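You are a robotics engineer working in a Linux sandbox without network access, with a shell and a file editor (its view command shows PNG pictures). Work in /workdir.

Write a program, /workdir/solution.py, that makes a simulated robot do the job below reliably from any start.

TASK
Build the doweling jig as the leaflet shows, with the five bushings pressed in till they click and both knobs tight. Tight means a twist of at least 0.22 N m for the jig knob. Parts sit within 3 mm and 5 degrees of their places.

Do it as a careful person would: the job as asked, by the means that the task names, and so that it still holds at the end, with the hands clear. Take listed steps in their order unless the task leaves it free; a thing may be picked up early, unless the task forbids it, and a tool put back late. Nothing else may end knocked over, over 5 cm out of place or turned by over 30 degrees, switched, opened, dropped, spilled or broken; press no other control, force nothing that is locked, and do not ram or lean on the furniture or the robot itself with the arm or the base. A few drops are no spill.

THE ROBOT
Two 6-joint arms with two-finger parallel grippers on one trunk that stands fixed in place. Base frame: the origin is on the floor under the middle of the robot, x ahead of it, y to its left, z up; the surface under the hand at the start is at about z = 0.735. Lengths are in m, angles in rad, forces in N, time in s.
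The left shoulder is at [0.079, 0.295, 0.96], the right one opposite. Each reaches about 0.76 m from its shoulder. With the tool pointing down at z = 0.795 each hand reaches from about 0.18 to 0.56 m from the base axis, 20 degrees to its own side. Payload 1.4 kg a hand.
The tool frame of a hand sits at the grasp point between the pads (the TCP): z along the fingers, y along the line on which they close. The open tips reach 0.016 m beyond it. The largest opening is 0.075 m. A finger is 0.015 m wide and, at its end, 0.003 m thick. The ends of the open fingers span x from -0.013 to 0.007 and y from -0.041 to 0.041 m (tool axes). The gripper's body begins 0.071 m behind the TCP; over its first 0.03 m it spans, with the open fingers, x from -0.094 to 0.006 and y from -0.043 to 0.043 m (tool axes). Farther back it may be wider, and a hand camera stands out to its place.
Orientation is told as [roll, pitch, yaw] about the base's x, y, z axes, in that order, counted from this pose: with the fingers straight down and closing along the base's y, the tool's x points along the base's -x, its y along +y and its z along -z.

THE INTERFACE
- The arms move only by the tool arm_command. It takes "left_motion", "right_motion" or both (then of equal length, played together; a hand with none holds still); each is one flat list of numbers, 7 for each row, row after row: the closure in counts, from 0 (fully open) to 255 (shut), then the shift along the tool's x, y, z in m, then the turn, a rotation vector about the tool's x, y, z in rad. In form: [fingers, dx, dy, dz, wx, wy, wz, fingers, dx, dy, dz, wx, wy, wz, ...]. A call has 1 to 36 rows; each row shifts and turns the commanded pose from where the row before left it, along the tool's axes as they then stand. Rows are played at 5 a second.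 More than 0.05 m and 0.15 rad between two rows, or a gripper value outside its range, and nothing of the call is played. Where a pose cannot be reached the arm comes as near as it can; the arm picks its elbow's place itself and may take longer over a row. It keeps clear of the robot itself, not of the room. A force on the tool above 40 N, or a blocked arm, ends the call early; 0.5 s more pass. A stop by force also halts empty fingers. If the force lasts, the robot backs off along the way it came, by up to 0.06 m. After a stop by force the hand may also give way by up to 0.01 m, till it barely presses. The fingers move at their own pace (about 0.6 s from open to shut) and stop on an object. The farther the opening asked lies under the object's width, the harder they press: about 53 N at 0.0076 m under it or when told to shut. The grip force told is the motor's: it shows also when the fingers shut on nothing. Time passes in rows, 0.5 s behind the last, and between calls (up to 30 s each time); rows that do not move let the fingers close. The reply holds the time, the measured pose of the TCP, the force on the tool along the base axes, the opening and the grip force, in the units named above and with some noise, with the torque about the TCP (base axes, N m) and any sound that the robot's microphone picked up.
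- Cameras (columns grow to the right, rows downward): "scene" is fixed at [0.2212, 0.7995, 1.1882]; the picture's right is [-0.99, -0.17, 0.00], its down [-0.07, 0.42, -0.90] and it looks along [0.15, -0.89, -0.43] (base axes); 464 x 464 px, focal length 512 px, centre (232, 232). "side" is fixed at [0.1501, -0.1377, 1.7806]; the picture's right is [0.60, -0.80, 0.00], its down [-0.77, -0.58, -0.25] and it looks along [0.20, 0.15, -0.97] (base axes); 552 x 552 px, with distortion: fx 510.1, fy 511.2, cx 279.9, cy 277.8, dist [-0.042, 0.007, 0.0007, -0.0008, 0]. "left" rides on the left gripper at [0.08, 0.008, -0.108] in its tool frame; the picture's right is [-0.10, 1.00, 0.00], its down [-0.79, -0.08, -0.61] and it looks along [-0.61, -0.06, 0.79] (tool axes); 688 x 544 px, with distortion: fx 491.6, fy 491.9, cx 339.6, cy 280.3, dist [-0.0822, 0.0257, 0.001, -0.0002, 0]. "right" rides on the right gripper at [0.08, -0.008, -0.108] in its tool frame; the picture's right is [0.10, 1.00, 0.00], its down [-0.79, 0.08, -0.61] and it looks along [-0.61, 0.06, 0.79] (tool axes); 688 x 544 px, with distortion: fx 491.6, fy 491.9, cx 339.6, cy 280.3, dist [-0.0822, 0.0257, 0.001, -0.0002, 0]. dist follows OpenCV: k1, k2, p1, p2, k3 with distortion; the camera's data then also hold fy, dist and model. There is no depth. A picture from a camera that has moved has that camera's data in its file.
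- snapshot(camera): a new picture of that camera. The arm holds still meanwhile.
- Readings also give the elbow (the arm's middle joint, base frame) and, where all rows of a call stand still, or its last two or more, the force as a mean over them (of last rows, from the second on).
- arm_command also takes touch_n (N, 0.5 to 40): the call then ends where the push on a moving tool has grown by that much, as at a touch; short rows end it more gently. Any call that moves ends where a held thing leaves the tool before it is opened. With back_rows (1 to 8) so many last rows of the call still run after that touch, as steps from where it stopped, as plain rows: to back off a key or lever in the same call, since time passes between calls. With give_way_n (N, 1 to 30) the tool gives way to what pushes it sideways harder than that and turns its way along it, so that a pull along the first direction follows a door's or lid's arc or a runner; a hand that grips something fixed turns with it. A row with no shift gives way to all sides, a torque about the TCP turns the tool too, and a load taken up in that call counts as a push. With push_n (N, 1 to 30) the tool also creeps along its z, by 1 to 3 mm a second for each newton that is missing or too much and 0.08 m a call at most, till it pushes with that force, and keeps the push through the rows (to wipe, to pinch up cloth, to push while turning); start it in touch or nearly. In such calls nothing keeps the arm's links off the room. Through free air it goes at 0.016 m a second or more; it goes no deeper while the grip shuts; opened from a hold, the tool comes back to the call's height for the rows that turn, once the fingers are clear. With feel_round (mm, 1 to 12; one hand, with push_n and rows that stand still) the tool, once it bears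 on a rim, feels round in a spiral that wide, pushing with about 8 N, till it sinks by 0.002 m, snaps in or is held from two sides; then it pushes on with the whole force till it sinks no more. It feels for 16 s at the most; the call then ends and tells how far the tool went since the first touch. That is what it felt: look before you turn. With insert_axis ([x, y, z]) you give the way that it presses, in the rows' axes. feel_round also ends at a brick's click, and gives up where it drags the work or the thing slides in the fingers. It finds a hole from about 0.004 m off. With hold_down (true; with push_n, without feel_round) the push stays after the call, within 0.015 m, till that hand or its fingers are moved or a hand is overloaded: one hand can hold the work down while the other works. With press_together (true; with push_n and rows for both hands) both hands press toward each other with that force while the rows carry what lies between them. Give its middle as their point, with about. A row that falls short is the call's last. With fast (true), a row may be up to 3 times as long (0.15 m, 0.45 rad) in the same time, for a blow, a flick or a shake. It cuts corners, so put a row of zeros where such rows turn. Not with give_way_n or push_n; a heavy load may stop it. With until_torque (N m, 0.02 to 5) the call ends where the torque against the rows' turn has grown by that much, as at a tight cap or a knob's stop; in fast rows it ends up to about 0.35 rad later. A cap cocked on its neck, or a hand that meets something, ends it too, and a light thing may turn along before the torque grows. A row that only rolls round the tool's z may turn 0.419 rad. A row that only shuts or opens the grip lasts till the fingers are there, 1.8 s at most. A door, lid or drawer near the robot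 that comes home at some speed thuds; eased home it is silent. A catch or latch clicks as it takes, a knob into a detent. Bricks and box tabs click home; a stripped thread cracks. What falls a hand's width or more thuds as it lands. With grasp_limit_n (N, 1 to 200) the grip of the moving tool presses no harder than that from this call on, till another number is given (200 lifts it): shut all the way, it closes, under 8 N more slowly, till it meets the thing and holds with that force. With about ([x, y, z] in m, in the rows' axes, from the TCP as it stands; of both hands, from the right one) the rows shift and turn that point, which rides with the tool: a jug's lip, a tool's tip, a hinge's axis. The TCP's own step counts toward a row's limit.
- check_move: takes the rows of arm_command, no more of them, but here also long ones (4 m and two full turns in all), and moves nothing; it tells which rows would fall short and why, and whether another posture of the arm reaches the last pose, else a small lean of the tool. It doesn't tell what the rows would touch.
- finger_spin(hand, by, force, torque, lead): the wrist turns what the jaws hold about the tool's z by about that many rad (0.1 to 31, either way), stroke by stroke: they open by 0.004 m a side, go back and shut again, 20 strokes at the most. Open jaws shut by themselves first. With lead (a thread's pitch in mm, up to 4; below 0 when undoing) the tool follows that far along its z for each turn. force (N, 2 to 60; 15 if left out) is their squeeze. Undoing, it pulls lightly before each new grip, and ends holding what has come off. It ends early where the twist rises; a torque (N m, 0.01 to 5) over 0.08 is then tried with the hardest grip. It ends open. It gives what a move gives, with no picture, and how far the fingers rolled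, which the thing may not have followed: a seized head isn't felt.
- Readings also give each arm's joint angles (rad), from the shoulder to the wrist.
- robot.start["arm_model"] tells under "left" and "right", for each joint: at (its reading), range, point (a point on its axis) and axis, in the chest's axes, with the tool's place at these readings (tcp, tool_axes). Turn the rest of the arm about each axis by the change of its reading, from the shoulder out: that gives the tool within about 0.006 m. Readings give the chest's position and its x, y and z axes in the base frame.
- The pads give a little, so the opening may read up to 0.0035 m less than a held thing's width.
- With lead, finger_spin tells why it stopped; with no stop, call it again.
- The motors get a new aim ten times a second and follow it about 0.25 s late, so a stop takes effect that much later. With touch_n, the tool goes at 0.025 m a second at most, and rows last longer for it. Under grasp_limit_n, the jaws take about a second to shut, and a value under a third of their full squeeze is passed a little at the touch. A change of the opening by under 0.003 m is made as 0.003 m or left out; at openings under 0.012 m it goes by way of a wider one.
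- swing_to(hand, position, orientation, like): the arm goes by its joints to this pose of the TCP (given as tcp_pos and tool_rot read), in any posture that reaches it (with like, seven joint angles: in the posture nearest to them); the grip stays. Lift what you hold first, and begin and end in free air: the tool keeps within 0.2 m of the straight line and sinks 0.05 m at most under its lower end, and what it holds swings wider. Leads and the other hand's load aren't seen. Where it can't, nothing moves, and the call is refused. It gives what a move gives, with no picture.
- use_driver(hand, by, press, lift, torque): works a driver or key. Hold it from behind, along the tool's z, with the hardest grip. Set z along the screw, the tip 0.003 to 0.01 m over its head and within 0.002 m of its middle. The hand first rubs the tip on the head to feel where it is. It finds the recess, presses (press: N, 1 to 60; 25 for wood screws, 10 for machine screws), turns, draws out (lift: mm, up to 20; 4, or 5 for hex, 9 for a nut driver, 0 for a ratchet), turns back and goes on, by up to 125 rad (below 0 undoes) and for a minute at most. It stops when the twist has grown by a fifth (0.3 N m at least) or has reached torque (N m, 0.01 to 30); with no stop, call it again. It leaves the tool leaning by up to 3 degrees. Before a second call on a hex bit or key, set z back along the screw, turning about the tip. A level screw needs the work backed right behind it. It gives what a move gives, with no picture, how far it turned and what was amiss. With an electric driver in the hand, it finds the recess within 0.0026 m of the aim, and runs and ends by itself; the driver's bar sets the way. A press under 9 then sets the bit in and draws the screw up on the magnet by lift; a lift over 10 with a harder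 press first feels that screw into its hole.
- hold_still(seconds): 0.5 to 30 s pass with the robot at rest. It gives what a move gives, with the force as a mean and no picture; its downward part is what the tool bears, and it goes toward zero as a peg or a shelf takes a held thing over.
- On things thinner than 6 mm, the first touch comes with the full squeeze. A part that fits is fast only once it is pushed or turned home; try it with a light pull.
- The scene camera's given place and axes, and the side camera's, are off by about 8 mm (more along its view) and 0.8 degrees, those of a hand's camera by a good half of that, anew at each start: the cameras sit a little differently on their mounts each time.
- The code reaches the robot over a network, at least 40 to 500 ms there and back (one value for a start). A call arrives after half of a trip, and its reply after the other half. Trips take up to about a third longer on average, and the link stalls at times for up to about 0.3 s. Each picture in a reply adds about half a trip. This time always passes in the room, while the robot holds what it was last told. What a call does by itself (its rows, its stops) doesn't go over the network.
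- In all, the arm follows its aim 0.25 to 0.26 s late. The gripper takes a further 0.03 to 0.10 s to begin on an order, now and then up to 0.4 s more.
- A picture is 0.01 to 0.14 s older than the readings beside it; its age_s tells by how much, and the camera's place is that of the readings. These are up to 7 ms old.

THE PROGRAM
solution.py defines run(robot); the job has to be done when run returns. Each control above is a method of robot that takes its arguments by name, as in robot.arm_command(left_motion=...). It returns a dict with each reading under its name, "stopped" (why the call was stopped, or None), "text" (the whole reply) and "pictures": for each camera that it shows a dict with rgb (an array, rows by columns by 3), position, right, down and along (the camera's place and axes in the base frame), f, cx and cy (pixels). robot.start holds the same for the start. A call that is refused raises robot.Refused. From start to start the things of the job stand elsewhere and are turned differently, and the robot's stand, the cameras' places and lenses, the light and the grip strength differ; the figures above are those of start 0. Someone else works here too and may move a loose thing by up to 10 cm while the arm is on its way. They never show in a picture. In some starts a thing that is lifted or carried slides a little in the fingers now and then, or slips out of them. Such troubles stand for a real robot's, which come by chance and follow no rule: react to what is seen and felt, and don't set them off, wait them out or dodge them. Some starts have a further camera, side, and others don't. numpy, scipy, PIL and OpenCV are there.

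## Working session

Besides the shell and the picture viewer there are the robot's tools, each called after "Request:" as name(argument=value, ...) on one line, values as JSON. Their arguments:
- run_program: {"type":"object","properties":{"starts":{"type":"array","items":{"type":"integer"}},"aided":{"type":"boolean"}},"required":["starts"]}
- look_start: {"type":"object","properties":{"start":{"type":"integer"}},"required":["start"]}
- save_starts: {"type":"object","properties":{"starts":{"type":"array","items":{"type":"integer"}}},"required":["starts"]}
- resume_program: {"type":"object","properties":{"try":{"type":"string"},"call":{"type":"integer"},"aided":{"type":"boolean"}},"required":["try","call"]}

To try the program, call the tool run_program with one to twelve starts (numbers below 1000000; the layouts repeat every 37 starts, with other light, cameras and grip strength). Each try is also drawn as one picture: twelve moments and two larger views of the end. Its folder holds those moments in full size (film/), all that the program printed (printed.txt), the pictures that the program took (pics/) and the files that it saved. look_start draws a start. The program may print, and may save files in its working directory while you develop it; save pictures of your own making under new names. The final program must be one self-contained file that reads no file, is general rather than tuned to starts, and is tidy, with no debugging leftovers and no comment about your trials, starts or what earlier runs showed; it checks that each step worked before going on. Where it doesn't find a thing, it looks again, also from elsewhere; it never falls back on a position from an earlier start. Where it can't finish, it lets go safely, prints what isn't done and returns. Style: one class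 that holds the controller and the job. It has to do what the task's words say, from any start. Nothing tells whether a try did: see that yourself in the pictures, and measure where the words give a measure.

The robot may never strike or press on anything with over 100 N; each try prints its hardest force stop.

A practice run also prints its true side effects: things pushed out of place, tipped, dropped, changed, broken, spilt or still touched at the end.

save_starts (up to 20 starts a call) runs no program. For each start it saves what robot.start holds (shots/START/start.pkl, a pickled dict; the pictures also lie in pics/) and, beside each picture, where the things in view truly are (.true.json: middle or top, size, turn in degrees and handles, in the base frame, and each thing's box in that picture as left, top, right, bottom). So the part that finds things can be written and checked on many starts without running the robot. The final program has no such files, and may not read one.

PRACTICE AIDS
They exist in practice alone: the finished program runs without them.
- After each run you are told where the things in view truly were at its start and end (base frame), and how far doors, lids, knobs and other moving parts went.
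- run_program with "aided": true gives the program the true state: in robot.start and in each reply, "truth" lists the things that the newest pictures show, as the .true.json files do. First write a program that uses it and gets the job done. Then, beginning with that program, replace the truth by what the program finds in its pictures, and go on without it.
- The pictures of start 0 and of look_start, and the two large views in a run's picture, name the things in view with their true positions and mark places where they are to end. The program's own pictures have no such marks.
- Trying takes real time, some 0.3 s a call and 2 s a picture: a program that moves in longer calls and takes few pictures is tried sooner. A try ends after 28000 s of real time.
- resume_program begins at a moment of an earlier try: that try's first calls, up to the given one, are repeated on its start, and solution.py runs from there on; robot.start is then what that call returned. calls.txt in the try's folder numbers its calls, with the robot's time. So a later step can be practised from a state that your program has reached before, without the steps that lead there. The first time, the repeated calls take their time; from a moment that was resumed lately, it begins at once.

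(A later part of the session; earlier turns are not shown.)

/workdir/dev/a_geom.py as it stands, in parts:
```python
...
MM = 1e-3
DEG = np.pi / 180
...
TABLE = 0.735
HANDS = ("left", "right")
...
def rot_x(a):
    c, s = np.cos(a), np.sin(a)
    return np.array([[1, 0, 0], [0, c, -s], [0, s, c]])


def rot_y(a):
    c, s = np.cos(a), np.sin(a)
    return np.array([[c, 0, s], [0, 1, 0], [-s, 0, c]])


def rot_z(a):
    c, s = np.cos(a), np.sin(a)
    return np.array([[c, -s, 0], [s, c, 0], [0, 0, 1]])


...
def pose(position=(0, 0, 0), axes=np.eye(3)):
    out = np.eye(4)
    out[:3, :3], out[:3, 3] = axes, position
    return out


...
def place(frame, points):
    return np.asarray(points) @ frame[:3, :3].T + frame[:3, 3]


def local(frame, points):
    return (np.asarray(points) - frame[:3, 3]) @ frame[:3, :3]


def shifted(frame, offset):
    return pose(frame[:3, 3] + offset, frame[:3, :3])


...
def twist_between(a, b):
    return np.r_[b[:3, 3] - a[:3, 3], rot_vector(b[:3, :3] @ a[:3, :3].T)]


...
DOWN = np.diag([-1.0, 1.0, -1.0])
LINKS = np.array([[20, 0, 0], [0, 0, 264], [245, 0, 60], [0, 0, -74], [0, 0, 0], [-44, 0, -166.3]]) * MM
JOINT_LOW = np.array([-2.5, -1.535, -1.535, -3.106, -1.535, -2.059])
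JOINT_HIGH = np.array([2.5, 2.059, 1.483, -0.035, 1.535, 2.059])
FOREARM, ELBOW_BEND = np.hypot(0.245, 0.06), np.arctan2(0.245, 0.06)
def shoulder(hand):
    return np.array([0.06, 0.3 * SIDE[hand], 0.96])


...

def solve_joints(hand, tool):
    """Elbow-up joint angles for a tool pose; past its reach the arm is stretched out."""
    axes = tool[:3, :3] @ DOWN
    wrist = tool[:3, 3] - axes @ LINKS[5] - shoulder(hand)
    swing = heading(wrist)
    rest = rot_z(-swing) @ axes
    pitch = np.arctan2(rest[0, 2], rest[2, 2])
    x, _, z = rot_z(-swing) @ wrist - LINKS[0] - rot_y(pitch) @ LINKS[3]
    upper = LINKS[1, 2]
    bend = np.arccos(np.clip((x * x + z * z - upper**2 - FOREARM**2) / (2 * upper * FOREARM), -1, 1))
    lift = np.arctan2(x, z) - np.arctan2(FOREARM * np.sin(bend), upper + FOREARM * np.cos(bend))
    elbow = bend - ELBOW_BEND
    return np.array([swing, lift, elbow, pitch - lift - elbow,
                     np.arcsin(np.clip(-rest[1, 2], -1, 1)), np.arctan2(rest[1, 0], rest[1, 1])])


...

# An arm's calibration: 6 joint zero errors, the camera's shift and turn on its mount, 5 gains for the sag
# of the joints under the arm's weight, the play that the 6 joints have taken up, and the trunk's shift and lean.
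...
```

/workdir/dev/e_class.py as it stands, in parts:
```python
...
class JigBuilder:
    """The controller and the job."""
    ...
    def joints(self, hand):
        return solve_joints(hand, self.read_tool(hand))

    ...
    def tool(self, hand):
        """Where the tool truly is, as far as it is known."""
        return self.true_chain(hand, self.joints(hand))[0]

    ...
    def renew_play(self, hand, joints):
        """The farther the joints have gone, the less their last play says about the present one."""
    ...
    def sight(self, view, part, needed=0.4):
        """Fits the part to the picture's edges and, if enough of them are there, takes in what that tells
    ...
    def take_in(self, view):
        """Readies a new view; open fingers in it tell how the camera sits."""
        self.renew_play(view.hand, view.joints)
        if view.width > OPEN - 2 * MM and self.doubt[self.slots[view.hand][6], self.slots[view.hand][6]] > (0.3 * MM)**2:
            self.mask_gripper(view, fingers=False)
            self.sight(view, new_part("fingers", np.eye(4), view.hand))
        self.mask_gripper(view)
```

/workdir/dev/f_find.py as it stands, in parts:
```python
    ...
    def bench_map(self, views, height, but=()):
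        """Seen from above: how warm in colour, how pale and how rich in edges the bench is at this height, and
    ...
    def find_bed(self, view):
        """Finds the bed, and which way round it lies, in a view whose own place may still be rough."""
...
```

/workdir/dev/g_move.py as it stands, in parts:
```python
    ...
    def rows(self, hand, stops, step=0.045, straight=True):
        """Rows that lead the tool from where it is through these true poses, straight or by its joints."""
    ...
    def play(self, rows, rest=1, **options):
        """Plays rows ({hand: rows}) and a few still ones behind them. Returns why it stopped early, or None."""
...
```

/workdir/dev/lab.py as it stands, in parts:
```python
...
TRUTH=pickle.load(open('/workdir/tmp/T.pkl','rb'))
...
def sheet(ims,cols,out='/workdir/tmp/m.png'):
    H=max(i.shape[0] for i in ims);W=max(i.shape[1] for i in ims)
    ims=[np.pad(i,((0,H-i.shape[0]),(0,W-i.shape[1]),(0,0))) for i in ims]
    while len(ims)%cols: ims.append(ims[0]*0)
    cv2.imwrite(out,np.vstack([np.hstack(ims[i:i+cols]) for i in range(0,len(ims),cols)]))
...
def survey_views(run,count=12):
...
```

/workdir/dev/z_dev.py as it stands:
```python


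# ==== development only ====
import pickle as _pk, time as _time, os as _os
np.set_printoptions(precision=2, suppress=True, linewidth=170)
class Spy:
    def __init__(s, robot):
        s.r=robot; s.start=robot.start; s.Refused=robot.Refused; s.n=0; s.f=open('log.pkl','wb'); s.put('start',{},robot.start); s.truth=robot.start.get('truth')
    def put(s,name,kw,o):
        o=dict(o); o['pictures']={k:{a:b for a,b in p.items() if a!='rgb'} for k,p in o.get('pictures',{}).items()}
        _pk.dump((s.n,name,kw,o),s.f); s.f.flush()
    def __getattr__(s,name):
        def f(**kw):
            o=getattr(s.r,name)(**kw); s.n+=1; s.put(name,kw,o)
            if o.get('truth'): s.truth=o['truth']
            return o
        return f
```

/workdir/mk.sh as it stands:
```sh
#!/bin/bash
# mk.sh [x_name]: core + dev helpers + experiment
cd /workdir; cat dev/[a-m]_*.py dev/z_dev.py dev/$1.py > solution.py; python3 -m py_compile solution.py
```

```bash
cd /workdir; cat dev/base.py | head -60; cat dev/e1.py; grep -E "^t=" runs/004_start6/printed.txt | cut -c1-150 | head -40; grep -E "^t=" runs/003_start6/printed.txt | cut -c1-150 | head -20
```

```text
import numpy as np, cv2, time, pickle, os
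from scipy.spatial.transform import Rotation as Rot
np.set_printoptions(precision=4, suppress=True, linewidth=160)
R0=np.diag([-1.,1.,-1.])
def rpy2R(r): return Rot.from_euler('xyz',r).as_matrix()@R0
def R2rpy(R): return Rot.from_matrix(R@R0).as_euler('xyz')
def rv(R): return Rot.from_matrix(R).as_rotvec()
def Rv(v): return Rot.from_rotvec(v).as_matrix()
class X:
    def __init__(s,robot):
        s.r=robot; s.last=robot.start
        s.cmd={h:s.pose(h) for h in('left','right')}
        s.g={h:0 for h in('left','right')}
        s.log=[]
    def pose(s,h): return np.array(s.last[h+'_tcp_pos']),rpy2R(s.last[h+'_tool_rot'])
    def rows(s,h,p,R,g,step=0.04,astep=0.12,hold=0):
        p0,Ra=s.cmd[h]
        w=rv(Ra.T@R); n=int(max(1,np.ceil(np.linalg.norm(p-p0)/step),np.ceil(np.linalg.norm(w)/astep)))
        out=[]
        for i in range(n):
            Ri=Ra@Rv(w*i/n)
            out.append([g,*(Ri.T@(p-p0)/n),*(w/n)])
        out+=[[g,0,0,0,0,0,0]]*hold
        return out
    def move(s,h,p=None,R=None,g=None,step=0.04,astep=0.12,hold=0,v=True,**kw):
        p=s.cmd[h][0] if p is None else np.array(p,float)
        R=s.cmd[h][1] if R is None else (np.array(R) if np.ndim(R)==2 else rpy2R(R))
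        g=s.g[h] if g is None else g
        rows=s.rows(h,p,R,g,step,astep,hold)
        for i in range(0,len(rows),36):
            s.last=s.r.arm_command(**{h+'_motion':[float(x) for r in rows[i:i+36] for x in r]},**kw)
        s.cmd[h]=(p,R); s.g[h]=g
        if v: s.show(h)
        return s.last
    def show(s,h):
        q,Q=s.pose(h); p,R=s.cmd[h]; L=s.last
        print(f"t={L['t']} {h} pos",q,'err',(q-p)*1000,'rerr',np.degrees(rv(Q@R.T)).round(2),'F',L[h+'_force'],'T',L[h+'_torque'],'w',L[h+'_gripper_width'],L[h+'_grasp_force'],'stop',L['stopped'],'pics',list(L.get('pictures',{})))
    def snap(s,c,tag=''):
        o=s.r.snapshot(camera=c); s.log.append((tag,c,o)); return o
    def save(s): pickle.dump(s.log,open('log.pkl','wb'))
def Rx(a): c,s=np.cos(a),np.sin(a); return np.array([[1,0,0],[0,c,-s],[0,s,c]])
def Ry(a): c,s=np.cos(a),np.sin(a); return np.array([[c,0,s],[0,1,0],[-s,0,c]])
def Rz(a): c,s=np.cos(a),np.sin(a); return np.array([[c,-s,0],[s,c,0],[0,0,1]])
SG={'left':-1,'right':1}
def q2th(h,q):
    s=SG[h]; return np.array([s*q[0],q[1],q[3]-np.pi/2,q[4]-np.pi/2,-s*(q[5]-np.pi/2),-s*q[6]])
LINK=np.array([[0.02,0,0],[0,0,0.264],[0.245,0,0.06],[0,0,-0.074],[0,0,0],[-0.044,0,-0.1663]])
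LO=np.array([-2.5,-1.53589,0.03491-np.pi/2,-1.53589-np.pi/2,-1.53589,-2.05949]); HI=np.array([2.5,2.05949,3.05433-np.pi/2,1.53589-np.pi/2,1.53589,2.05949])
def fk(h,th,all=False):
    p=np.array([0.06,-0.3*SG[h],0.96]); R=np.eye(3); out=[]
    for f,a,l,ax in zip((Rz,Ry,Ry,Ry,Rx,Rz),th,LINK,(2,1,1,1,0,2)):
        R=R@f(a); out.append((p,R[:,ax],R)); p=p+R@l
    return (p,R@R0,out) if all else (p,R@R0)
def ik(h,p,R):
    M=R@R0; w=p-M@LINK[5]-np.array([0.06,-0.3*SG[h],0.96])
    t1=np.arctan2(w[1],w[0]); N=Rz(-t1)@M
    t5=np.arcsin(np.clip(-N[1,2],-1,1)); t234=np.arctan2(N[0,2],N[2,2]); t6=np.arctan2(N[1,0],N[1,1])
    v=Rz(-t1)@w-LINK[0]-Ry(t234)@LINK[3]; d=np.hypot(v[0],v[2]); a,b=0.264,np.hypot(0.245,0.06)
    c=(d*d-a*a-b*b)/(2*a*b)
    if abs(c)>1: return None
def run(robot):
    print(os.getcwd(), os.listdir('.'), [a for a in dir(robot) if not a.startswith('_')])
    x=X(robot)
    print(robot.start.keys()); print(robot.start.get('truth'))
    o=x.move('right',[0.36,-0.15,0.96],[0,0,0]); print(o['text']); print(o.keys())
    o=x.snap('right'); print(o['text']); print(o.keys())
    x.move('right',[0.50,-0.15,0.96],[0,-0.2,0]); x.snap('right')
    x.move('right',[0.55,-0.10,0.96],[0,-0.5,0]); x.snap('right')
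    x.move('right',[0.55,-0.22,0.96],[0,-0.5,0]); x.snap('right')
    x.move('right',[0.55,-0.22,0.90],[0,-0.5,0]); x.snap('right')
    x.move('right',[0.55,-0.10,0.90],[0,-0.5,0]); x.snap('right')
    x.move('right',[0.40,-0.14,0.92],[0,0,0]); x.snap('right')
    x.move('right',[0.35,-0.14,0.92],[0,0.5,0]); x.snap('right')
    x.move('right',g=255,hold=4); x.snap('right')
    x.save()
t=2.3 right pos [ 0.3587 -0.1537  0.9587] err [-1.3 -3.7 -1.3] rerr [0.11 0.11 0.11] F [-1.5, -0.7, -0.9] T [-0.02, -0.04, 0.04] w 0.075 0.1 stop None
t=4.1 right pos [ 0.4988 -0.1494  0.9637] err [-1.2  0.6  3.7] rerr [ 0.5  -0.4  -0.12] F [3.2, 0.5, 1.2] T [0.03, 0.06, 0.01] w 0.075 0.0 stop None p
t=5.6 right pos [ 0.5507 -0.1036  0.9596] err [ 0.7 -3.6 -0.4] rerr [0.1  0.46 0.05] F [4.7, 2.5, 2.1] T [-0.03, 0.04, 0.0] w 0.075 0.2 stop None pics
t=7.2 right pos [ 0.5516 -0.219   0.9602] err [1.6 1.  0.2] rerr [-0.1   0.46 -0.17] F [0.3, 1.0, 0.3] T [0.0, 0.02, -0.05] w 0.075 0.1 stop None pics
t=8.5 right pos [ 0.5524 -0.2199  0.9058] err [2.4 0.1 5.8] rerr [-0.   -0.34 -0.23] F [1.6, 0.1, 1.1] T [-0.02, 0.08, -0.01] w 0.075 0.0 stop None pi
t=10.0 right pos [ 0.5501 -0.1002  0.9018] err [ 0.1 -0.2  1.8] rerr [0.25 0.06 0.14] F [-5.2, -1.7, -1.2] T [-0.03, -0.05, 0.02] w 0.075 0.1 stop Non
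t=12.0 right pos [ 0.4042 -0.14    0.919 ] err [ 4.2  0.  -1. ] rerr [-0.4  -0.11  0.11] F [3.6, 0.4, 0.1] T [0.03, -0.02, 0.01] w 0.075 0.0 stop None
t=13.8 right pos [ 0.3682 -0.1414  0.919 ] err [18.2 -1.4 -1. ] rerr [ -0.27 -12.15   0.11] F [-1.6, -0.7, -0.4] T [0.0, 0.0, 0.03] w 0.075 0.1 stop N
t=16.1 right pos [ 0.3682 -0.141   0.9179] err [18.2 -1.  -2.1] rerr [ -0.04 -11.75   0.14] F [-0.4, 0.4, 0.0] T [-0.05, 0.02, 0.0] w 0.0 45.0 stop Nogrep: runs/003_start6/printed.txt: No such file or directory
```

```bash
cd /workdir; cat > dev/x_servo.py <<'E'
def run(robot):
    J=JigBuilder(Spy(robot)); J.closure={h:0 for h in HANDS}; rng=np.random.default_rng(0)
    J.play({'left':J.rows('left',[pose((0.25,0.45,0.98),DOWN)],straight=False)})
    h='right'
    def err(T): 
        e=twist_between(T,J.tool(h)); return np.r_[e[:3]/MM,e[3:]/DEG]
    def show(tag,T): print(tag,J.reading['t'],err(T),J.reading[h+'_force'])
    def wiggle(amp,n=8):
        d=np.array([1,1,1,4,4,4.])*amp; pts=[np.zeros(6)]+[d*(-1)**k*(1-k/n) for k in range(n)]+[np.zeros(6)]
        return np.diff(pts,axis=0).tolist()
    for k,(p,yaw,pitch) in enumerate([((0.42,-0.15,0.89),0.2,0),((0.52,-0.05,0.89),0.5,-0.3),((0.35,-0.25,0.89),1.4,0),((0.55,-0.2,0.89),0.,-0.8)]):
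        T=pose(p,rot_z(yaw)@rot_y(pitch)@DOWN)
        for mode in 'ABC':
            J.play({h:J.rows(h,[shifted(T,(rng.uniform(-.05,.0),rng.uniform(-.05,.05),0.05)),shifted(T,(0,0,0.04))],straight=False)})
            J.play({h:J.rows(h,[T],0.02)},rest=2); show(f'{k}{mode} arrive',T)
            for i in range(4):
                if mode=='A': J.play({h:J.rows(h,[T])},rest=1)
                if mode=='B': J.play({h:J.rows(h,[T])+wiggle(0.003,6)},rest=1)
                if mode=='C': J.play({h:wiggle(0.003,6)},rest=1)
                show(f'   {i}',T)
    T=pose((0.45,-0.15,0.89),DOWN); J.play({h:J.rows(h,[T],0.02)},rest=2)
    for ax in 0,1,2:
        out=[]
        for s in [1]*8+[-1]*12+[1]*4:
            J.play({h:[(np.eye(6)[ax]*s*0.0007).tolist()]},rest=0); out.append(local(T,J.tool(h)[:3,3])[ax]/MM)
        print(ax,np.array(out))
E
./mk.sh x_servo
```

```text
(no output)
```

Request:
run_program(starts=[6,1])

```text
start 6: the program ran to its end; ended at 207 s after 146 calls; force stops 0; side effects: none; picture: runs/008_start6/film.png
truly, at the start (base frame, m): jig bed middle [0.382, -0.14, 0.79], turned -96.0 degrees; jig fence middle [0.512, -0.124, 0.751], turned -85.0 degrees; jig stop middle [0.448, -0.433, 0.749], turned 121.0 degrees; guide bar middle [0.247, -0.149, 0.745], turned -95.0 degrees; turned spacer middle [0.486, 0.013, 0.755], turned -91.0 degrees; thick jig washer middle [0.179, -0.42, 0.739], turned -55.0 degrees; turned spacer middle [0.335, 0.181, 0.755], turned 52.0 degrees; thick jig washer middle [0.183, -0.295, 0.739], turned -103.0 degrees; small drill bushing middle [0.543, 0.07, 0.743], turned -41.0 degrees; medium drill bushing middle [0.414, 0.223, 0.744], turned 132.0 degrees; large drill bushing middle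 [0.328, 0.11, 0.748], turned -45.0 degrees; medium drill bushing middle [0.26, 0.098, 0.744], turned 79.0 degrees; small drill bushing middle [0.495, 0.189, 0.743], turned 22.0 degrees; jig knob middle [0.367, -0.395, 0.748], turned 87.0 degrees; jig knob middle [0.253, -0.408, 0.748], turned -129.0 degrees; bushing holder middle [0.437, 0.112, 0.748], turned -96.0 degrees
truly, at the end (base frame, m): jig bed middle [0.382, -0.14, 0.79], turned -96.0 degrees; jig fence middle [0.512, -0.124, 0.751], turned -85.0 degrees; jig stop middle [0.448, -0.433, 0.749], turned 121.0 degrees; guide bar middle [0.247, -0.149, 0.745], turned -95.0 degrees; turned spacer middle [0.486, 0.013, 0.755], turned -91.0 degrees; thick jig washer middle [0.179, -0.42, 0.739], turned -55.0 degrees; turned spacer middle [0.335, 0.181, 0.755], turned 52.0 degrees; thick jig washer middle [0.183, -0.295, 0.739], turned -103.0 degrees; small drill bushing middle [0.543, 0.07, 0.743], turned -41.0 degrees; medium drill bushing middle [0.414, 0.223, 0.744], turned 132.0 degrees; large drill bushing middle [0.328, 0.11, 0.748], turned -45.0 degrees; medium drill bushing middle [0.26, 0.098, 0.744], turned 79.0 degrees; small drill bushing middle [0.495, 0.189, 0.743], turned 22.0 degrees; jig knob middle [0.367, -0.395, 0.748], turned 87.0 degrees; jig knob middle [0.253, -0.408, 0.748], turned -129.0 degrees; leaflet middle [0.685, -0.154, 0.868], turned -93.0 degrees
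66  6.62  0.41 -1.42 -0.28] [-1.4, -0.6, -0.4]
2A arrive 74.7 [ 2.89  0.58  3.16 -0.02 -0.37  0.11] [-0.5, -0.2, 0.1]
   0 75.8 [ 0.34  0.89 -0.62 -0.02 -0.04  0.06] [-0.4, -0.1, 0.3]
   1 76.9 [ 0.14 -0.01 -0.92 -0.02 -0.04 -0.  ] [-0.6, 0.3, 0.4]
   2 78.0 [ 0.04  0.09 -0.92 -0.02 -0.04 -0.  ] [-1.3, -0.8, -0.2]
   3 79.1 [ 0.14  0.09 -0.82 -0.02 -0.04 -0.  ] [-1.0, 0.2, -1.2]
2B arrive 82.2 [ 3.05  2.29  2.45 -0.02 -0.04 -0.34] [1.2, 0.2, 0.4]
   0 84.7 [-0.79 -0.32 -2.82  0.36  0.46  0.11] [-0.5, 0.4, 0.2]
   1 87.2 [ 0.65 -0.6  -0.13 -0.13 -0.02 -0.11] [-1.3, 0.3, -1.1]
   2 89.7 [-0.86 -0.11 -1.01 -0.02 -0.04 -0.11] [-0.5, 0.0, -0.9]
   3 92.2 [ 0.13  0.69  0.08 -0.04 -0.15  0.06] [0.1, 0.4, -0.6]
2C arrive 95.3 [ 2.2   0.98  1.47  0.05 -0.27  0.11] [0.4, 0.1, 0.3]
   0 97.6 [ 0.5  -0.8  -2.13  0.05  0.34  0.06] [0.6, 0.0, 0.3]
   1 99.9 [ 0.64 -0.51 -2.53 -0.01  0.01 -0.  ] [-0.8, -0.3, 0.3]
   2 102.2 [ 1.64 -0.91 -0.73  0.05  0.   -0.  ] [0.8, -0.4, 0.5]
   3 104.4 [ 1.17 -0.51 -0.53  0.07  0.11 -0.  ] [0.8, 0.2, 0.6]
3A arrive 109.4 [ 4.18  1.81  5.71  0.36 -0.38 -0.1 ] [0.1, 0.2, 0.7]
   0 110.5 [ 0.65  0.02 -0.43 -0.1  -0.04 -0.31] [0.4, -0.1, 0.6]
   1 111.6 [-0.16  0.32 -1.82 -0.1   0.08 -0.31] [-0.1, -0.6, 0.2]
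   2 112.7 [-0.06 -0.39 -1.62 -0.02  0.14  0.11] [0.5, 0.5, 0.2]
   3 113.8 [-0.46  0.31 -1.92 -0.02  0.19  0.06] [-0.2, 0.5, 0.7]
3B arrive 117.1 [ 3.06  0.72  1.43  0.01 -0.09 -0.19] [-0.7, -0.1, 0.6]
   0 119.6 [ 0.81 -0.99 -5.04  0.02  0.42 -0.19] [0.1, 0.5, -0.1]
   1 122.1 [ 0.15  0.21 -0.63  0.02  0.02  0.04] [-1.1, -0.5, -1.0]
   2 124.5 [-0.34 -0.19  1.09  0.1   0.08  0.12] [0.7, -0.8, -0.1]
   3 127.0 [ 0.16 -0.09  0.87 -0.02 -0.21 -0.06] [0.2, -0.6, -1.2]
3C arrive 130.2 [ 1.36 -0.99  2.36 -0.1   0.19  0.09] [-0.7, 0.6, 0.5]
   0 132.5 [ 0.34 -1.6  -0.62 -0.1   0.37  0.37] [-0.9, 0.6, -0.3]
   1 134.8 [ 0.33 -1.99 -2.12 -0.1   0.59  0.2 ] [-0.4, -0.7, 0.4]
   2 137.1 [-0.26 -2.6  -1.41 -0.02  0.48  0.39] [0.0, -0.2, -0.6]
   3 139.4 [ 0.33 -2.09 -1.92 -0.02  0.48  0.17] [-0.3, 0.1, -0.4]
0 [ 0.07  0.07  1.34  2.79  2.89  4.18  4.96  5.47  5.25  5.25  4.28  3.3   3.22  1.28  0.98  0.08 -0.22 -0.22 -1.12 -2.31 -2.31 -2.01 -0.66 -0.66]
1 [-0.47  0.53  0.03  0.73  1.22  2.11  2.11  3.31  2.81  2.61  2.01  1.52  1.62  1.62  0.94 -0.25 -0.85 -1.95 -2.64 -2.94 -3.05 -3.06 -1.57 -1.08]
2 [-1.91 -1.31 -1.61 -1.61 -0.71 -0.01  0.79  2.99  2.79  2.79  2.89  2.79  2.79  1.69  1.69  0.99 -0.41 -2.71 -2.71 -2.71 -2.61 -2.71 -2.7  -2.7 ]

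start 1: the program ran to its end; ended at 215 s after 146 calls; force stops 0; side effects: none; picture: runs/008_start1/film.png
truly, at the start (base frame, m): jig bed middle [0.449, -0.211, 0.79], turned -86.0 degrees; jig fence middle [0.584, -0.071, 0.751], turned -87.0 degrees; jig stop middle [0.339, -0.299, 0.749], turned 1.0 degrees; guide bar middle [0.341, -0.114, 0.745], turned 88.0 degrees; turned spacer middle [0.568, 0.077, 0.755], turned 174.0 degrees; thick jig washer middle [0.482, -0.427, 0.739], turned 37.0 degrees; turned spacer middle [0.339, 0.183, 0.755], turned -156.0 degrees; thick jig washer middle [0.569, -0.321, 0.739], turned -129.0 degrees; small drill bushing middle [0.403, 0.072, 0.743], turned -125.0 degrees; medium drill bushing middle [0.688, 0.091, 0.744], turned -34.0 degrees; large drill bushing middle [0.313, 0.102, 0.748], turned 144.0 degrees; medium drill bushing middle [0.236, -0.223, 0.744], turned -141.0 degrees; small drill bushing middle [0.275, -0.161, 0.743], turned 175.0 degrees; jig knob middle [0.351, -0.434, 0.748], turned 19.0 degrees; jig knob middle [0.572, -0.414, 0.748], turned -178.0 degrees; raised panel middle [0.366, 0.36, 0.746], turned -93.0 degrees
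truly, at the end (base frame, m): jig bed middle [0.449, -0.211, 0.79], turned -86.0 degrees; jig fence middle [0.584, -0.071, 0.751], turned -87.0 degrees; jig stop middle [0.339, -0.299, 0.749], turned 1.0 degrees; guide bar middle [0.341, -0.114, 0.745], turned 88.0 degrees; turned spacer middle [0.568, 0.077, 0.755], turned 174.0 degrees; thick jig washer middle [0.482, -0.427, 0.739], turned 37.0 degrees; turned spacer middle [0.339, 0.183, 0.755], turned -156.0 degrees; thick jig washer middle [0.569, -0.321, 0.739], turned -129.0 degrees; small drill bushing middle [0.403, 0.072, 0.743], turned -125.0 degrees; medium drill bushing middle [0.688, 0.091, 0.744], turned -34.0 degrees; large drill bushing middle [0.313, 0.102, 0.748], turned 144.0 degrees; medium drill bushing middle [0.236, -0.223, 0.744], turned -141.0 degrees; small drill bushing middle [0.275, -0.161, 0.743], turned 175.0 degrees; jig knob middle [0.351, -0.434, 0.748], turned 19.0 degrees; jig knob middle [0.572, -0.414, 0.748], turned -178.0 degrees; raised panel middle [0.366, 0.36, 0.746], turned -93.0 degrees
 -1.91 -0.27  0.16 -0.22] [2.5, 3.0, 1.4]
2A arrive 75.4 [ 2.7   0.78  2.56 -0.07 -0.31 -0.  ] [0.1, -1.3, 0.9]
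   0 76.6 [ 0.83  0.29 -0.23 -0.15 -0.13  0.  ] [1.3, 0.3, 0.9]
   1 77.7 [-0.42  0.01 -0.82 -0.22  0.1   0.  ] [1.3, -0.6, 0.0]
   2 78.9 [-0.61  0.19 -1.02  0.09  0.22 -0.11] [1.1, 0.4, 0.5]
   3 80.0 [-0.37 -0.12 -0.61  0.15 -0.07 -0.  ] [0.2, 0.6, 0.1]
2B arrive 83.3 [ 3.46  1.05  1.66  0.31 -0.43 -0.06] [0.9, -0.5, -0.2]
   0 85.8 [-1.34  0.63 -2.03 -0.3   0.56  0.06] [0.9, 0.1, 0.6]
   1 88.4 [-0.46  0.69 -1.91 -0.02 -0.04  0.29] [0.5, 0.2, -0.2]
   2 90.9 [ 0.07 -0.3   2.18 -0.06  0.02 -0.34] [0.2, 0.8, -0.7]
   3 93.5 [-0.23 -0.3  -0.52 -0.11  0.08  0.06] [-0.4, 0.0, -0.6]
2C arrive 96.9 [ 2.07  0.97  2.08  0.08 -0.45  0.11] [0.5, 0.2, 0.9]
   0 99.3 [ 0.71  0.37 -0.52  0.13 -0.18 -0.  ] [-0.6, 0.6, -0.1]
   1 101.6 [ 0.14  0.17 -1.72  0.28  0.02 -0.12] [-0.7, -0.4, 0.2]
   2 103.9 [ 0.8  -0.34 -0.11  0.29 -0.2  -0.12] [0.2, 0.0, -0.2]
   3 106.2 [ 1.28 -0.34 -0.22  0.22 -0.3  -0.12] [-0.2, -0.1, 0.9]
3A arrive 111.3 [ 4.48 -2.47  5.02  0.24 -0.49 -0.68] [-0.5, 0.1, -0.7]
   0 112.5 [ 0.85 -1.39 -0.33  0.17 -0.21 -0.2 ] [1.2, 0.1, 0.8]
   1 113.7 [ 0.34 -0.99 -1.13  0.1  -0.09 -0.11] [-1.6, -0.3, -0.8]
   2 115.0 [-0.86  1.71 -1.42 -0.3  -0.04  0.  ] [-0.4, -0.9, -0.1]
   3 116.1 [-0.66  0.21 -1.01  0.02  0.42  0.1 ] [-4.1, 0.2, -0.4]
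3B arrive 119.6 [ 2.06  0.51  2.75  0.1  -0.03  0.24] [0.2, -0.3, 0.8]
   0 122.1 [-1.18  0.21 -3.71 -0.34  0.42 -0.15] [0.7, 1.0, -0.4]
   1 124.7 [-0.35  0.11 -0.52 -0.02  0.02 -0.11] [-0.9, -0.6, -0.1]
   2 127.2 [ 0.45 -0.28  0.67 -0.1  -0.09 -0.08] [-1.5, -0.3, 0.3]
   3 129.7 [ 0.15 -0.09  0.37  0.09 -0.21 -0.11] [-2.8, -1.5, 0.0]
3C arrive 133.0 [ 2.95  0.21  0.43  0.09 -0.32 -0.1 ] [0.3, -0.3, -0.1]
   0 135.3 [ 1.42 -1.6  -3.34 -0.1   0.42  0.26] [-0.1, -0.3, -0.2]
   1 137.7 [ 1.83 -1.49 -2.35 -0.1   0.08  0.09] [-0.6, -0.6, -0.4]
   2 140.0 [ 1.63 -1.39 -3.05 -0.18  0.31  0.18] [0.6, -0.2, -0.6]
   3 142.4 [ 1.53 -1.7  -2.14 -0.02  0.42  0.28] [0.1, -0.2, -0.1]
0 [-0.02 -0.22  0.67  0.67  3.19  4.47  4.49  5.58  5.57  5.47  4.01  3.25  1.67  0.49  0.39 -1.1  -1.1  -1.52 -1.72 -2.81 -2.62 -2.61 -1.36 -1.26]
1 [ 0.59  0.79  1.29  1.4   2.6   2.6   3.68  4.98  4.58  4.58  3.78  3.78  3.38  2.78  2.28  1.7   1.3   1.3  -0.6  -1.09 -0.89 -0.49 -0.5  -0.3 ]
2 [ 2.58  2.68  2.98  2.89  3.38  4.49  6.47  6.67  6.47  4.88  4.78  4.68  4.68  3.08  1.09  0.98  0.88  0.79 -0.02 -0.11 -0.11 -0.22  0.69  0.58]
```

```bash
cd /workdir; export OMP_NUM_THREADS=1; cat > tmp/t11.py <<'E'
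exec(open('/workdir/dev/lab.py').read())
ims=[]
for s in (0,3,8,13,17,20,27,29):
    J,V=survey_views(f'007_start{s}')
    for v in V: J.take_in(v)
    for i in(1,6,3,4,5,0,2,7,8,9,10,11):
        v=V[i]; J.renew_play(v.hand,v.joints); (J.find_bed(v) or print('nobed',i)) if i in(1,6) else J.sight(v,J.bed,0.55)
    b=J.bench_map(V,0.0)
    im=(np.dstack([b.edgy,b.pale,b.warm])*255).astype(np.uint8); im[~b.known]=60
    ims.append(im[::-1,::-1].copy())
sheet(ims,2)
E
python3 tmp/t11.py; grep -l leaflet shots/*/*.true.json shots/*/pics/*.true.json 2>/dev/null | wc -l; ls shots/0 shots/0/pics
```

```text
nobed 6
0
shots/0:
pics
start.pkl

shots/0/pics:
000_left.json
000_left.png
000_left.true.json
000_right.json
000_right.png
000_right.true.json
000_scene.json
000_scene.png
000_scene.true.json
000_side.json
000_side.png
000_side.true.json
```

View /workdir/tmp/m.png

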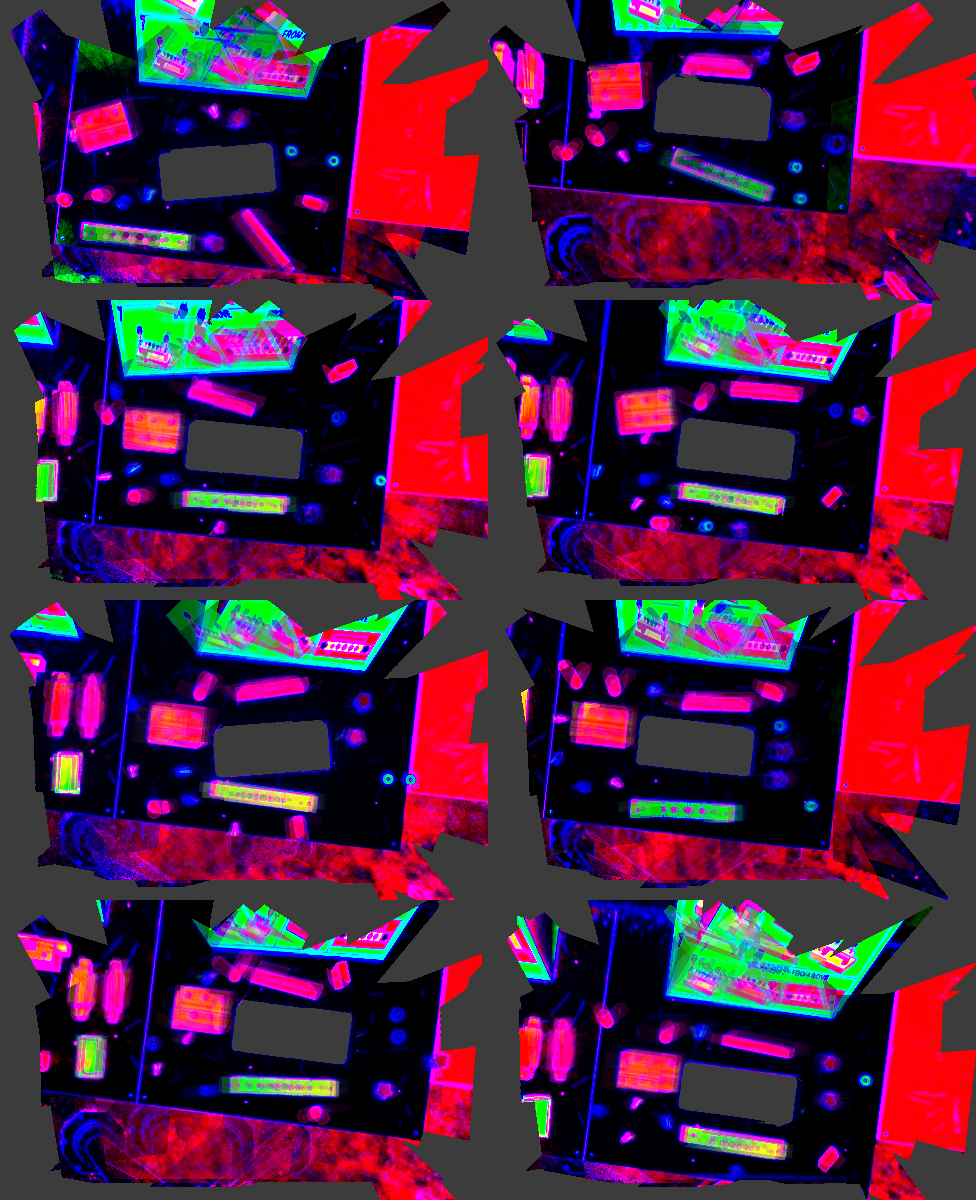

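```bash
cd /workdir; export OMP_NUM_THREADS=1
python3 - <<'E'
import re
s=open('dev/a_geom.py').read()
a=s.index('def solve_joints'); b=s.index("# An arm's calibration")
s=s[:a]+'''def solve_joints(hand, tools):
    """Elbow-up joint angles for one or many tool poses; past its reach the arm is stretched out."""
    axes = tools[..., :3, :3] @ DOWN
    x, y, z = np.moveaxis(tools[..., :3, 3] - axes @ LINKS[5] - shoulder(hand), -1, 0)
    swing = np.arctan2(y, x)
    cos, sin = np.cos(swing)[..., None], np.sin(swing)[..., None]
    ahead, aside = cos * axes[..., 0, :] + sin * axes[..., 1, :], cos * axes[..., 1, :] - sin * axes[..., 0, :]
    pitch = np.arctan2(ahead[..., 2], axes[..., 2, 2])
    out, up, upper = np.hypot(x, y) - LINKS[0, 0] - LINKS[3, 2] * np.sin(pitch), z - LINKS[3, 2] * np.cos(pitch), LINKS[1, 2]
    bend = np.arccos(np.clip((out**2 + up**2 - upper**2 - FOREARM**2) / (2 * upper * FOREARM), -1, 1))
    lift = np.arctan2(out, up) - np.arctan2(FOREARM * np.sin(bend), upper + FOREARM * np.cos(bend))
    elbow = bend - ELBOW_BEND
    return np.stack([swing, lift, elbow, pitch - lift - elbow, np.arcsin(np.clip(-aside[..., 2], -1, 1)),
                     np.arctan2(aside[..., 0], aside[..., 1])], -1)


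def joint_margin(joints):
    """How far (rad) each posture is from a joint's end or a stretched elbow."""
    return np.minimum(np.minimum(joints - JOINT_LOW, JOINT_HIGH - joints).min(-1), 0.5 * (joints[..., 2] + ELBOW_BEND - 0.25))


'''+s[b:]
open('dev/a_geom.py','w').write(s)
E
cat > tmp/t12.py <<'E'
exec(open('/workdir/dev/lab.py').read())
def best(p,yaws,lean=(0,)):
    T=np.array([pose(p,rot_z(y)@rot_y(l)@DOWN) for y in yaws for l in lean])
    return max(joint_margin(solve_joints(h,T)).max() for h in HANDS)
for s in range(37):
    g={t['name']:t for t in TRUTH[s]}; b=g['jig bed']; B=pose((*b['centre'][:2],TABLE),rot_z(b['yaw']*DEG)); a=b['yaw']*DEG
    L=np.arange(-40,41,10)*DEG
    f=max(best(place(B,(o,.0285,.075)),[a,a+np.pi],L) for o in(-.04,0,.04))
    r=max(best(place(B,(o,-.0075,.125)),[a,a+np.pi],L) for o in(-.04,0,.04))
    st=best(place(B,(-.07,-.0145,.075)),[a+np.pi/2,a-np.pi/2],L)
    kn=[]
    for x in(-.11,.11):
        ys=np.arange(0,360,10)*DEG; T=np.array([pose(place(B,(x,-.0075,.135)),rot_z(y)@DOWN) for y in ys])
        kn.append(max((joint_margin(solve_joints(h,T))>0.03).sum()*10 for h in HANDS))
    o=[]
    for n in('jig fence','guide bar'):
        t=g.get(n)
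        if t is None: o.append(np.nan); continue
        F=pose((*t['centre'][:2],TABLE),rot_z(t['yaw']*DEG)); y=t['yaw']*DEG
        o.append(max(best(place(F,(k,0,.025)),[y,y+np.pi],L) for k in(-.04,0,.04)))
    print(s,b['centre'][:2],b['yaw'],'goal fence %.2f bar %.2f stop %.2f'%(f,r,st),'knob arcs',kn,'| pick fence %.2f bar %.2f'%tuple(o),g.get('jig fence',{}).get('centre',[0,0])[:2],g.get('jig fence',{}).get('yaw'),len(TRUTH[s]))
E
python3 tmp/t12.py
```

```text
0 [0.433, -0.066] -85.0 goal fence 0.54 bar 0.61 stop 0.69 knob arcs [np.int64(240), np.int64(250)] | pick fence 0.81 bar 0.84 [0.272, -0.187] -141.0 16
1 [0.449, -0.211] -86.0 goal fence 0.54 bar 0.61 stop 0.80 knob arcs [np.int64(240), np.int64(240)] | pick fence -0.00 bar 0.84 [0.584, -0.071] -87.0 16
2 [0.482, -0.04] -97.0 goal fence 0.49 bar 0.56 stop 0.64 knob arcs [np.int64(110), np.int64(250)] | pick fence 0.09 bar 0.85 [0.587, -0.126] 90.0 16
3 [0.582, -0.09] -97.0 goal fence 0.14 bar 0.25 stop 0.28 knob arcs [np.int64(0), np.int64(50)] | pick fence -0.12 bar 0.83 [0.683, -0.102] -96.0 16
4 [0.481, -0.24] -97.0 goal fence 0.49 bar 0.57 stop 0.79 knob arcs [np.int64(240), np.int64(240)] | pick fence -0.12 bar 0.82 [0.595, -0.272] -88.0 16
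5 [0.482, -0.09] -97.0 goal fence 0.52 bar 0.58 stop 0.56 knob arcs [np.int64(40), np.int64(240)] | pick fence -0.12 bar 0.83 [0.615, -0.073] -91.0 16
6 [0.382, -0.14] -96.0 goal fence 0.78 bar 0.83 stop 0.84 knob arcs [np.int64(250), np.int64(250)] | pick fence 0.42 bar 0.85 [0.512, -0.124] -85.0 16
7 [0.482, -0.19] -97.0 goal fence 0.50 bar 0.57 stop 0.73 knob arcs [np.int64(130), np.int64(250)] | pick fence 0.21 bar 0.85 [0.583, -0.202] -96.0 16
8 [0.482, -0.14] -97.0 goal fence 0.52 bar 0.59 stop 0.66 knob arcs [np.int64(60), np.int64(240)] | pick fence 0.30 bar 0.85 [0.603, -0.084] -108.0 16
9 [0.382, -0.04] -97.0 goal fence 0.76 bar 0.80 stop 0.82 knob arcs [np.int64(240), np.int64(240)] | pick fence 0.50 bar 0.84 [0.527, -0.068] 80.0 16
10 [0.432, -0.19] -97.0 goal fence 0.65 bar 0.71 stop 0.83 knob arcs [np.int64(250), np.int64(250)] | pick fence 0.41 bar 0.85 [0.545, -0.186] -97.0 16
11 [0.432, -0.19] -97.0 goal fence 0.65 bar 0.71 stop 0.83 knob arcs [np.int64(250), np.int64(250)] | pick fence 0.27 bar 0.83 [0.555, -0.149] -88.0 16
12 [0.432, -0.04] -97.0 goal fence 0.64 bar 0.69 stop 0.74 knob arcs [np.int64(250), np.int64(240)] | pick fence 0.37 bar 0.83 [0.54, -0.085] -91.0 16
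13 [0.482, -0.14] -97.0 goal fence 0.52 bar 0.59 stop 0.66 knob arcs [np.int64(60), np.int64(240)] | pick fence -0.12 bar 0.85 [0.619, -0.212] -95.0 16
14 [0.432, -0.14] -97.0 goal fence 0.67 bar 0.72 stop 0.75 knob arcs [np.int64(220), np.int64(250)] | pick fence 0.47 bar 0.85 [0.541, -0.19] -101.0 16
15 [0.432, -0.19] -97.0 goal fence 0.65 bar 0.71 stop 0.83 knob arcs [np.int64(250), np.int64(250)] | pick fence 0.15 bar 0.84 [0.571, -0.221] -78.0 16
16 [0.382, -0.19] -97.0 goal fence 0.77 bar 0.81 stop 0.84 knob arcs [np.int64(240), np.int64(250)] | pick fence 0.49 bar 0.82 [0.501, -0.328] -98.0 16
17 [0.475, -0.201] 94.0 goal fence 0.61 bar 0.49 stop 0.82 knob arcs [np.int64(250), np.int64(210)] | pick fence -0.12 bar 0.85 [0.619, -0.198] -82.0 16
18 [0.532, -0.19] -97.0 goal fence 0.34 bar 0.44 stop 0.62 knob arcs [np.int64(0), np.int64(250)] | pick fence -0.12 bar 0.76 [0.635, -0.151] 92.0 16
19 [0.482, -0.14] -97.0 goal fence 0.52 bar 0.59 stop 0.66 knob arcs [np.int64(60), np.int64(240)] | pick fence 0.24 bar 0.84 [0.583, -0.152] -96.0 16
20 [0.482, -0.04] -97.0 goal fence 0.49 bar 0.56 stop 0.64 knob arcs [np.int64(110), np.int64(250)] | pick fence 0.18 bar 0.85 [0.582, -0.092] -92.0 16
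21 [0.482, -0.19] -97.0 goal fence 0.50 bar 0.57 stop 0.73 knob arcs [np.int64(130), np.int64(250)] | pick fence 0.16 bar 0.85 [0.584, -0.223] -94.0 16
22 [0.432, -0.19] -97.0 goal fence 0.65 bar 0.71 stop 0.83 knob arcs [np.int64(250), np.int64(250)] | pick fence 0.20 bar 0.83 [0.571, -0.003] -95.0 16
23 [0.432, -0.09] -97.0 goal fence 0.66 bar 0.71 stop 0.66 knob arcs [np.int64(170), np.int64(240)] | pick fence 0.22 bar 0.85 [0.554, -0.01] 90.0 16
24 [0.382, -0.04] -97.0 goal fence 0.76 bar 0.80 stop 0.82 knob arcs [np.int64(240), np.int64(240)] | pick fence 0.59 bar 0.84 [0.514, -0.051] 72.0 16
25 [0.432, -0.04] -97.0 goal fence 0.64 bar 0.69 stop 0.74 knob arcs [np.int64(250), np.int64(240)] | pick fence 0.47 bar 0.82 [0.555, -0.124] 75.0 16
26 [0.482, -0.04] -96.0 goal fence 0.48 bar 0.55 stop 0.64 knob arcs [np.int64(120), np.int64(250)] | pick fence 0.02 bar 0.84 [0.61, -0.044] -94.0 16
27 [0.531, -0.24] -97.0 goal fence 0.31 bar 0.44 stop 0.68 knob arcs [np.int64(60), np.int64(240)] | pick fence -0.12 bar 0.75 [0.649, -0.222] -105.0 16
28 [0.481, -0.24] -97.0 goal fence 0.49 bar 0.57 stop 0.79 knob arcs [np.int64(240), np.int64(240)] | pick fence -0.12 bar 0.84 [0.598, -0.186] -88.0 16
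29 [0.382, -0.14] -97.0 goal fence 0.79 bar 0.83 stop 0.83 knob arcs [np.int64(250), np.int64(250)] | pick fence 0.61 bar 0.83 [0.496, -0.183] 79.0 16
30 [0.481, -0.24] -97.0 goal fence 0.49 bar 0.57 stop 0.79 knob arcs [np.int64(240), np.int64(240)] | pick fence -0.12 bar 0.84 [0.603, -0.203] -92.0 16
31 [0.432, -0.19] -96.0 goal fence 0.64 bar 0.70 stop 0.84 knob arcs [np.int64(250), np.int64(250)] | pick fence 0.36 bar 0.84 [0.537, -0.316] 92.0 16
32 [0.382, -0.04] -97.0 goal fence 0.76 bar 0.80 stop 0.82 knob arcs [np.int64(240), np.int64(240)] | pick fence 0.49 bar 0.85 [0.518, 0.043] 98.0 16
33 [0.432, -0.19] -97.0 goal fence 0.65 bar 0.71 stop 0.83 knob arcs [np.int64(250), np.int64(250)] | pick fence 0.21 bar 0.82 [0.569, -0.274] 97.0 16
34 [0.532, -0.14] -96.0 goal fence 0.35 bar 0.42 stop 0.55 knob arcs [np.int64(0), np.int64(240)] | pick fence -0.12 bar 0.82 [0.655, -0.124] -85.0 16
35 [0.432, -0.14] -97.0 goal fence 0.67 bar 0.72 stop 0.75 knob arcs [np.int64(220), np.int64(250)] | pick fence 0.12 bar 0.82 [0.58, -0.333] 84.0 16
36 [0.452, -0.194] 76.0 goal fence 0.80 bar 0.67 stop 0.82 knob arcs [np.int64(250), np.int64(150)] | pick fence 0.77 bar 0.85 [0.528, -0.454] -36.0 16
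```

```bash
cd /workdir; export OMP_NUM_THREADS=1; cat > tmp/t12.py <<'E'
exec(open('/workdir/dev/lab.py').read())
for s in (1,2,3,4,5,13,17,18,26,27,28,30,34,35):
    g={t['name']:t for t in TRUTH[s]}; t=g['jig fence']; F=pose((*t['centre'][:2],TABLE),rot_z(t['yaw']*DEG)); out=[]
    for offs in ((-.04,0,.04),(-.07,0,.07)):
      for roll in (0,5,10,15,20,30):
        T=np.array([F@pose((k,0,.02),rot_x(r*DEG)@rot_z(a)@rot_y(l*DEG)@DOWN) for k in offs for r in(roll,-roll) for a in(0,np.pi) for l in range(-50,36,5)])
        out.append(max(joint_margin(solve_joints(h,T)).max() for h in HANDS))
    print(s,t['centre'][:2],t['yaw'],np.array(out).reshape(2,-1).tolist().__repr__()[:0],np.array(out[:6]),np.array(out[6:]))
E
python3 tmp/t12.py
```

```text
1 [0.584, -0.071] -87.0  [0.04 0.19 0.29 0.37 0.44 0.55] [0.12 0.23 0.3  0.37 0.45 0.57]
2 [0.587, -0.126] 90.0  [0.13 0.24 0.33 0.41 0.48 0.59] [0.13 0.24 0.33 0.41 0.48 0.6 ]
3 [0.683, -0.102] -96.0  [-0.12 -0.12 -0.12 -0.12  0.08  0.28] [-0.12 -0.12 -0.12 -0.12  0.11  0.31]
4 [0.595, -0.272] -88.0  [-0.11  0.16  0.28  0.38  0.45  0.58] [-0.06  0.17  0.29  0.38  0.45  0.58]
5 [0.615, -0.073] -91.0  [-0.12  0.07  0.21  0.3   0.37  0.49] [-0.12  0.07  0.21  0.3   0.38  0.5 ]
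13 [0.619, -0.212] -95.0  [-0.12  0.09  0.22  0.32  0.4   0.53] [-0.12  0.08  0.22  0.32  0.4   0.54]
17 [0.619, -0.198] -82.0  [-0.12 -0.12  0.08  0.23  0.33  0.48] [-0.12 -0.12  0.08  0.23  0.33  0.48]
18 [0.635, -0.151] 92.0  [-0.12 -0.12 -0.12  0.15  0.27  0.43] [-0.12 -0.12 -0.12  0.15  0.27  0.43]
26 [0.61, -0.044] -94.0  [0.04 0.18 0.28 0.35 0.41 0.51] [0.08 0.21 0.3  0.37 0.43 0.53]
27 [0.649, -0.222] -105.0  [-0.12  0.1   0.22  0.31  0.38  0.5 ] [-0.12  0.09  0.22  0.31  0.39  0.51]
28 [0.598, -0.186] -88.0  [-0.12  0.14  0.26  0.35  0.43  0.56] [-0.06  0.15  0.26  0.35  0.43  0.56]
30 [0.603, -0.203] -92.0  [-0.02  0.17  0.27  0.36  0.44  0.57] [-0.    0.17  0.27  0.36  0.44  0.57]
34 [0.655, -0.124] -85.0  [-0.12 -0.12 -0.12 -0.12  0.08  0.32] [-0.12 -0.12 -0.12 -0.12  0.09  0.32]
35 [0.58, -0.333] 84.0  [0.12 0.25 0.35 0.43 0.51 0.61] [0.13 0.26 0.35 0.43 0.51 0.62]
```

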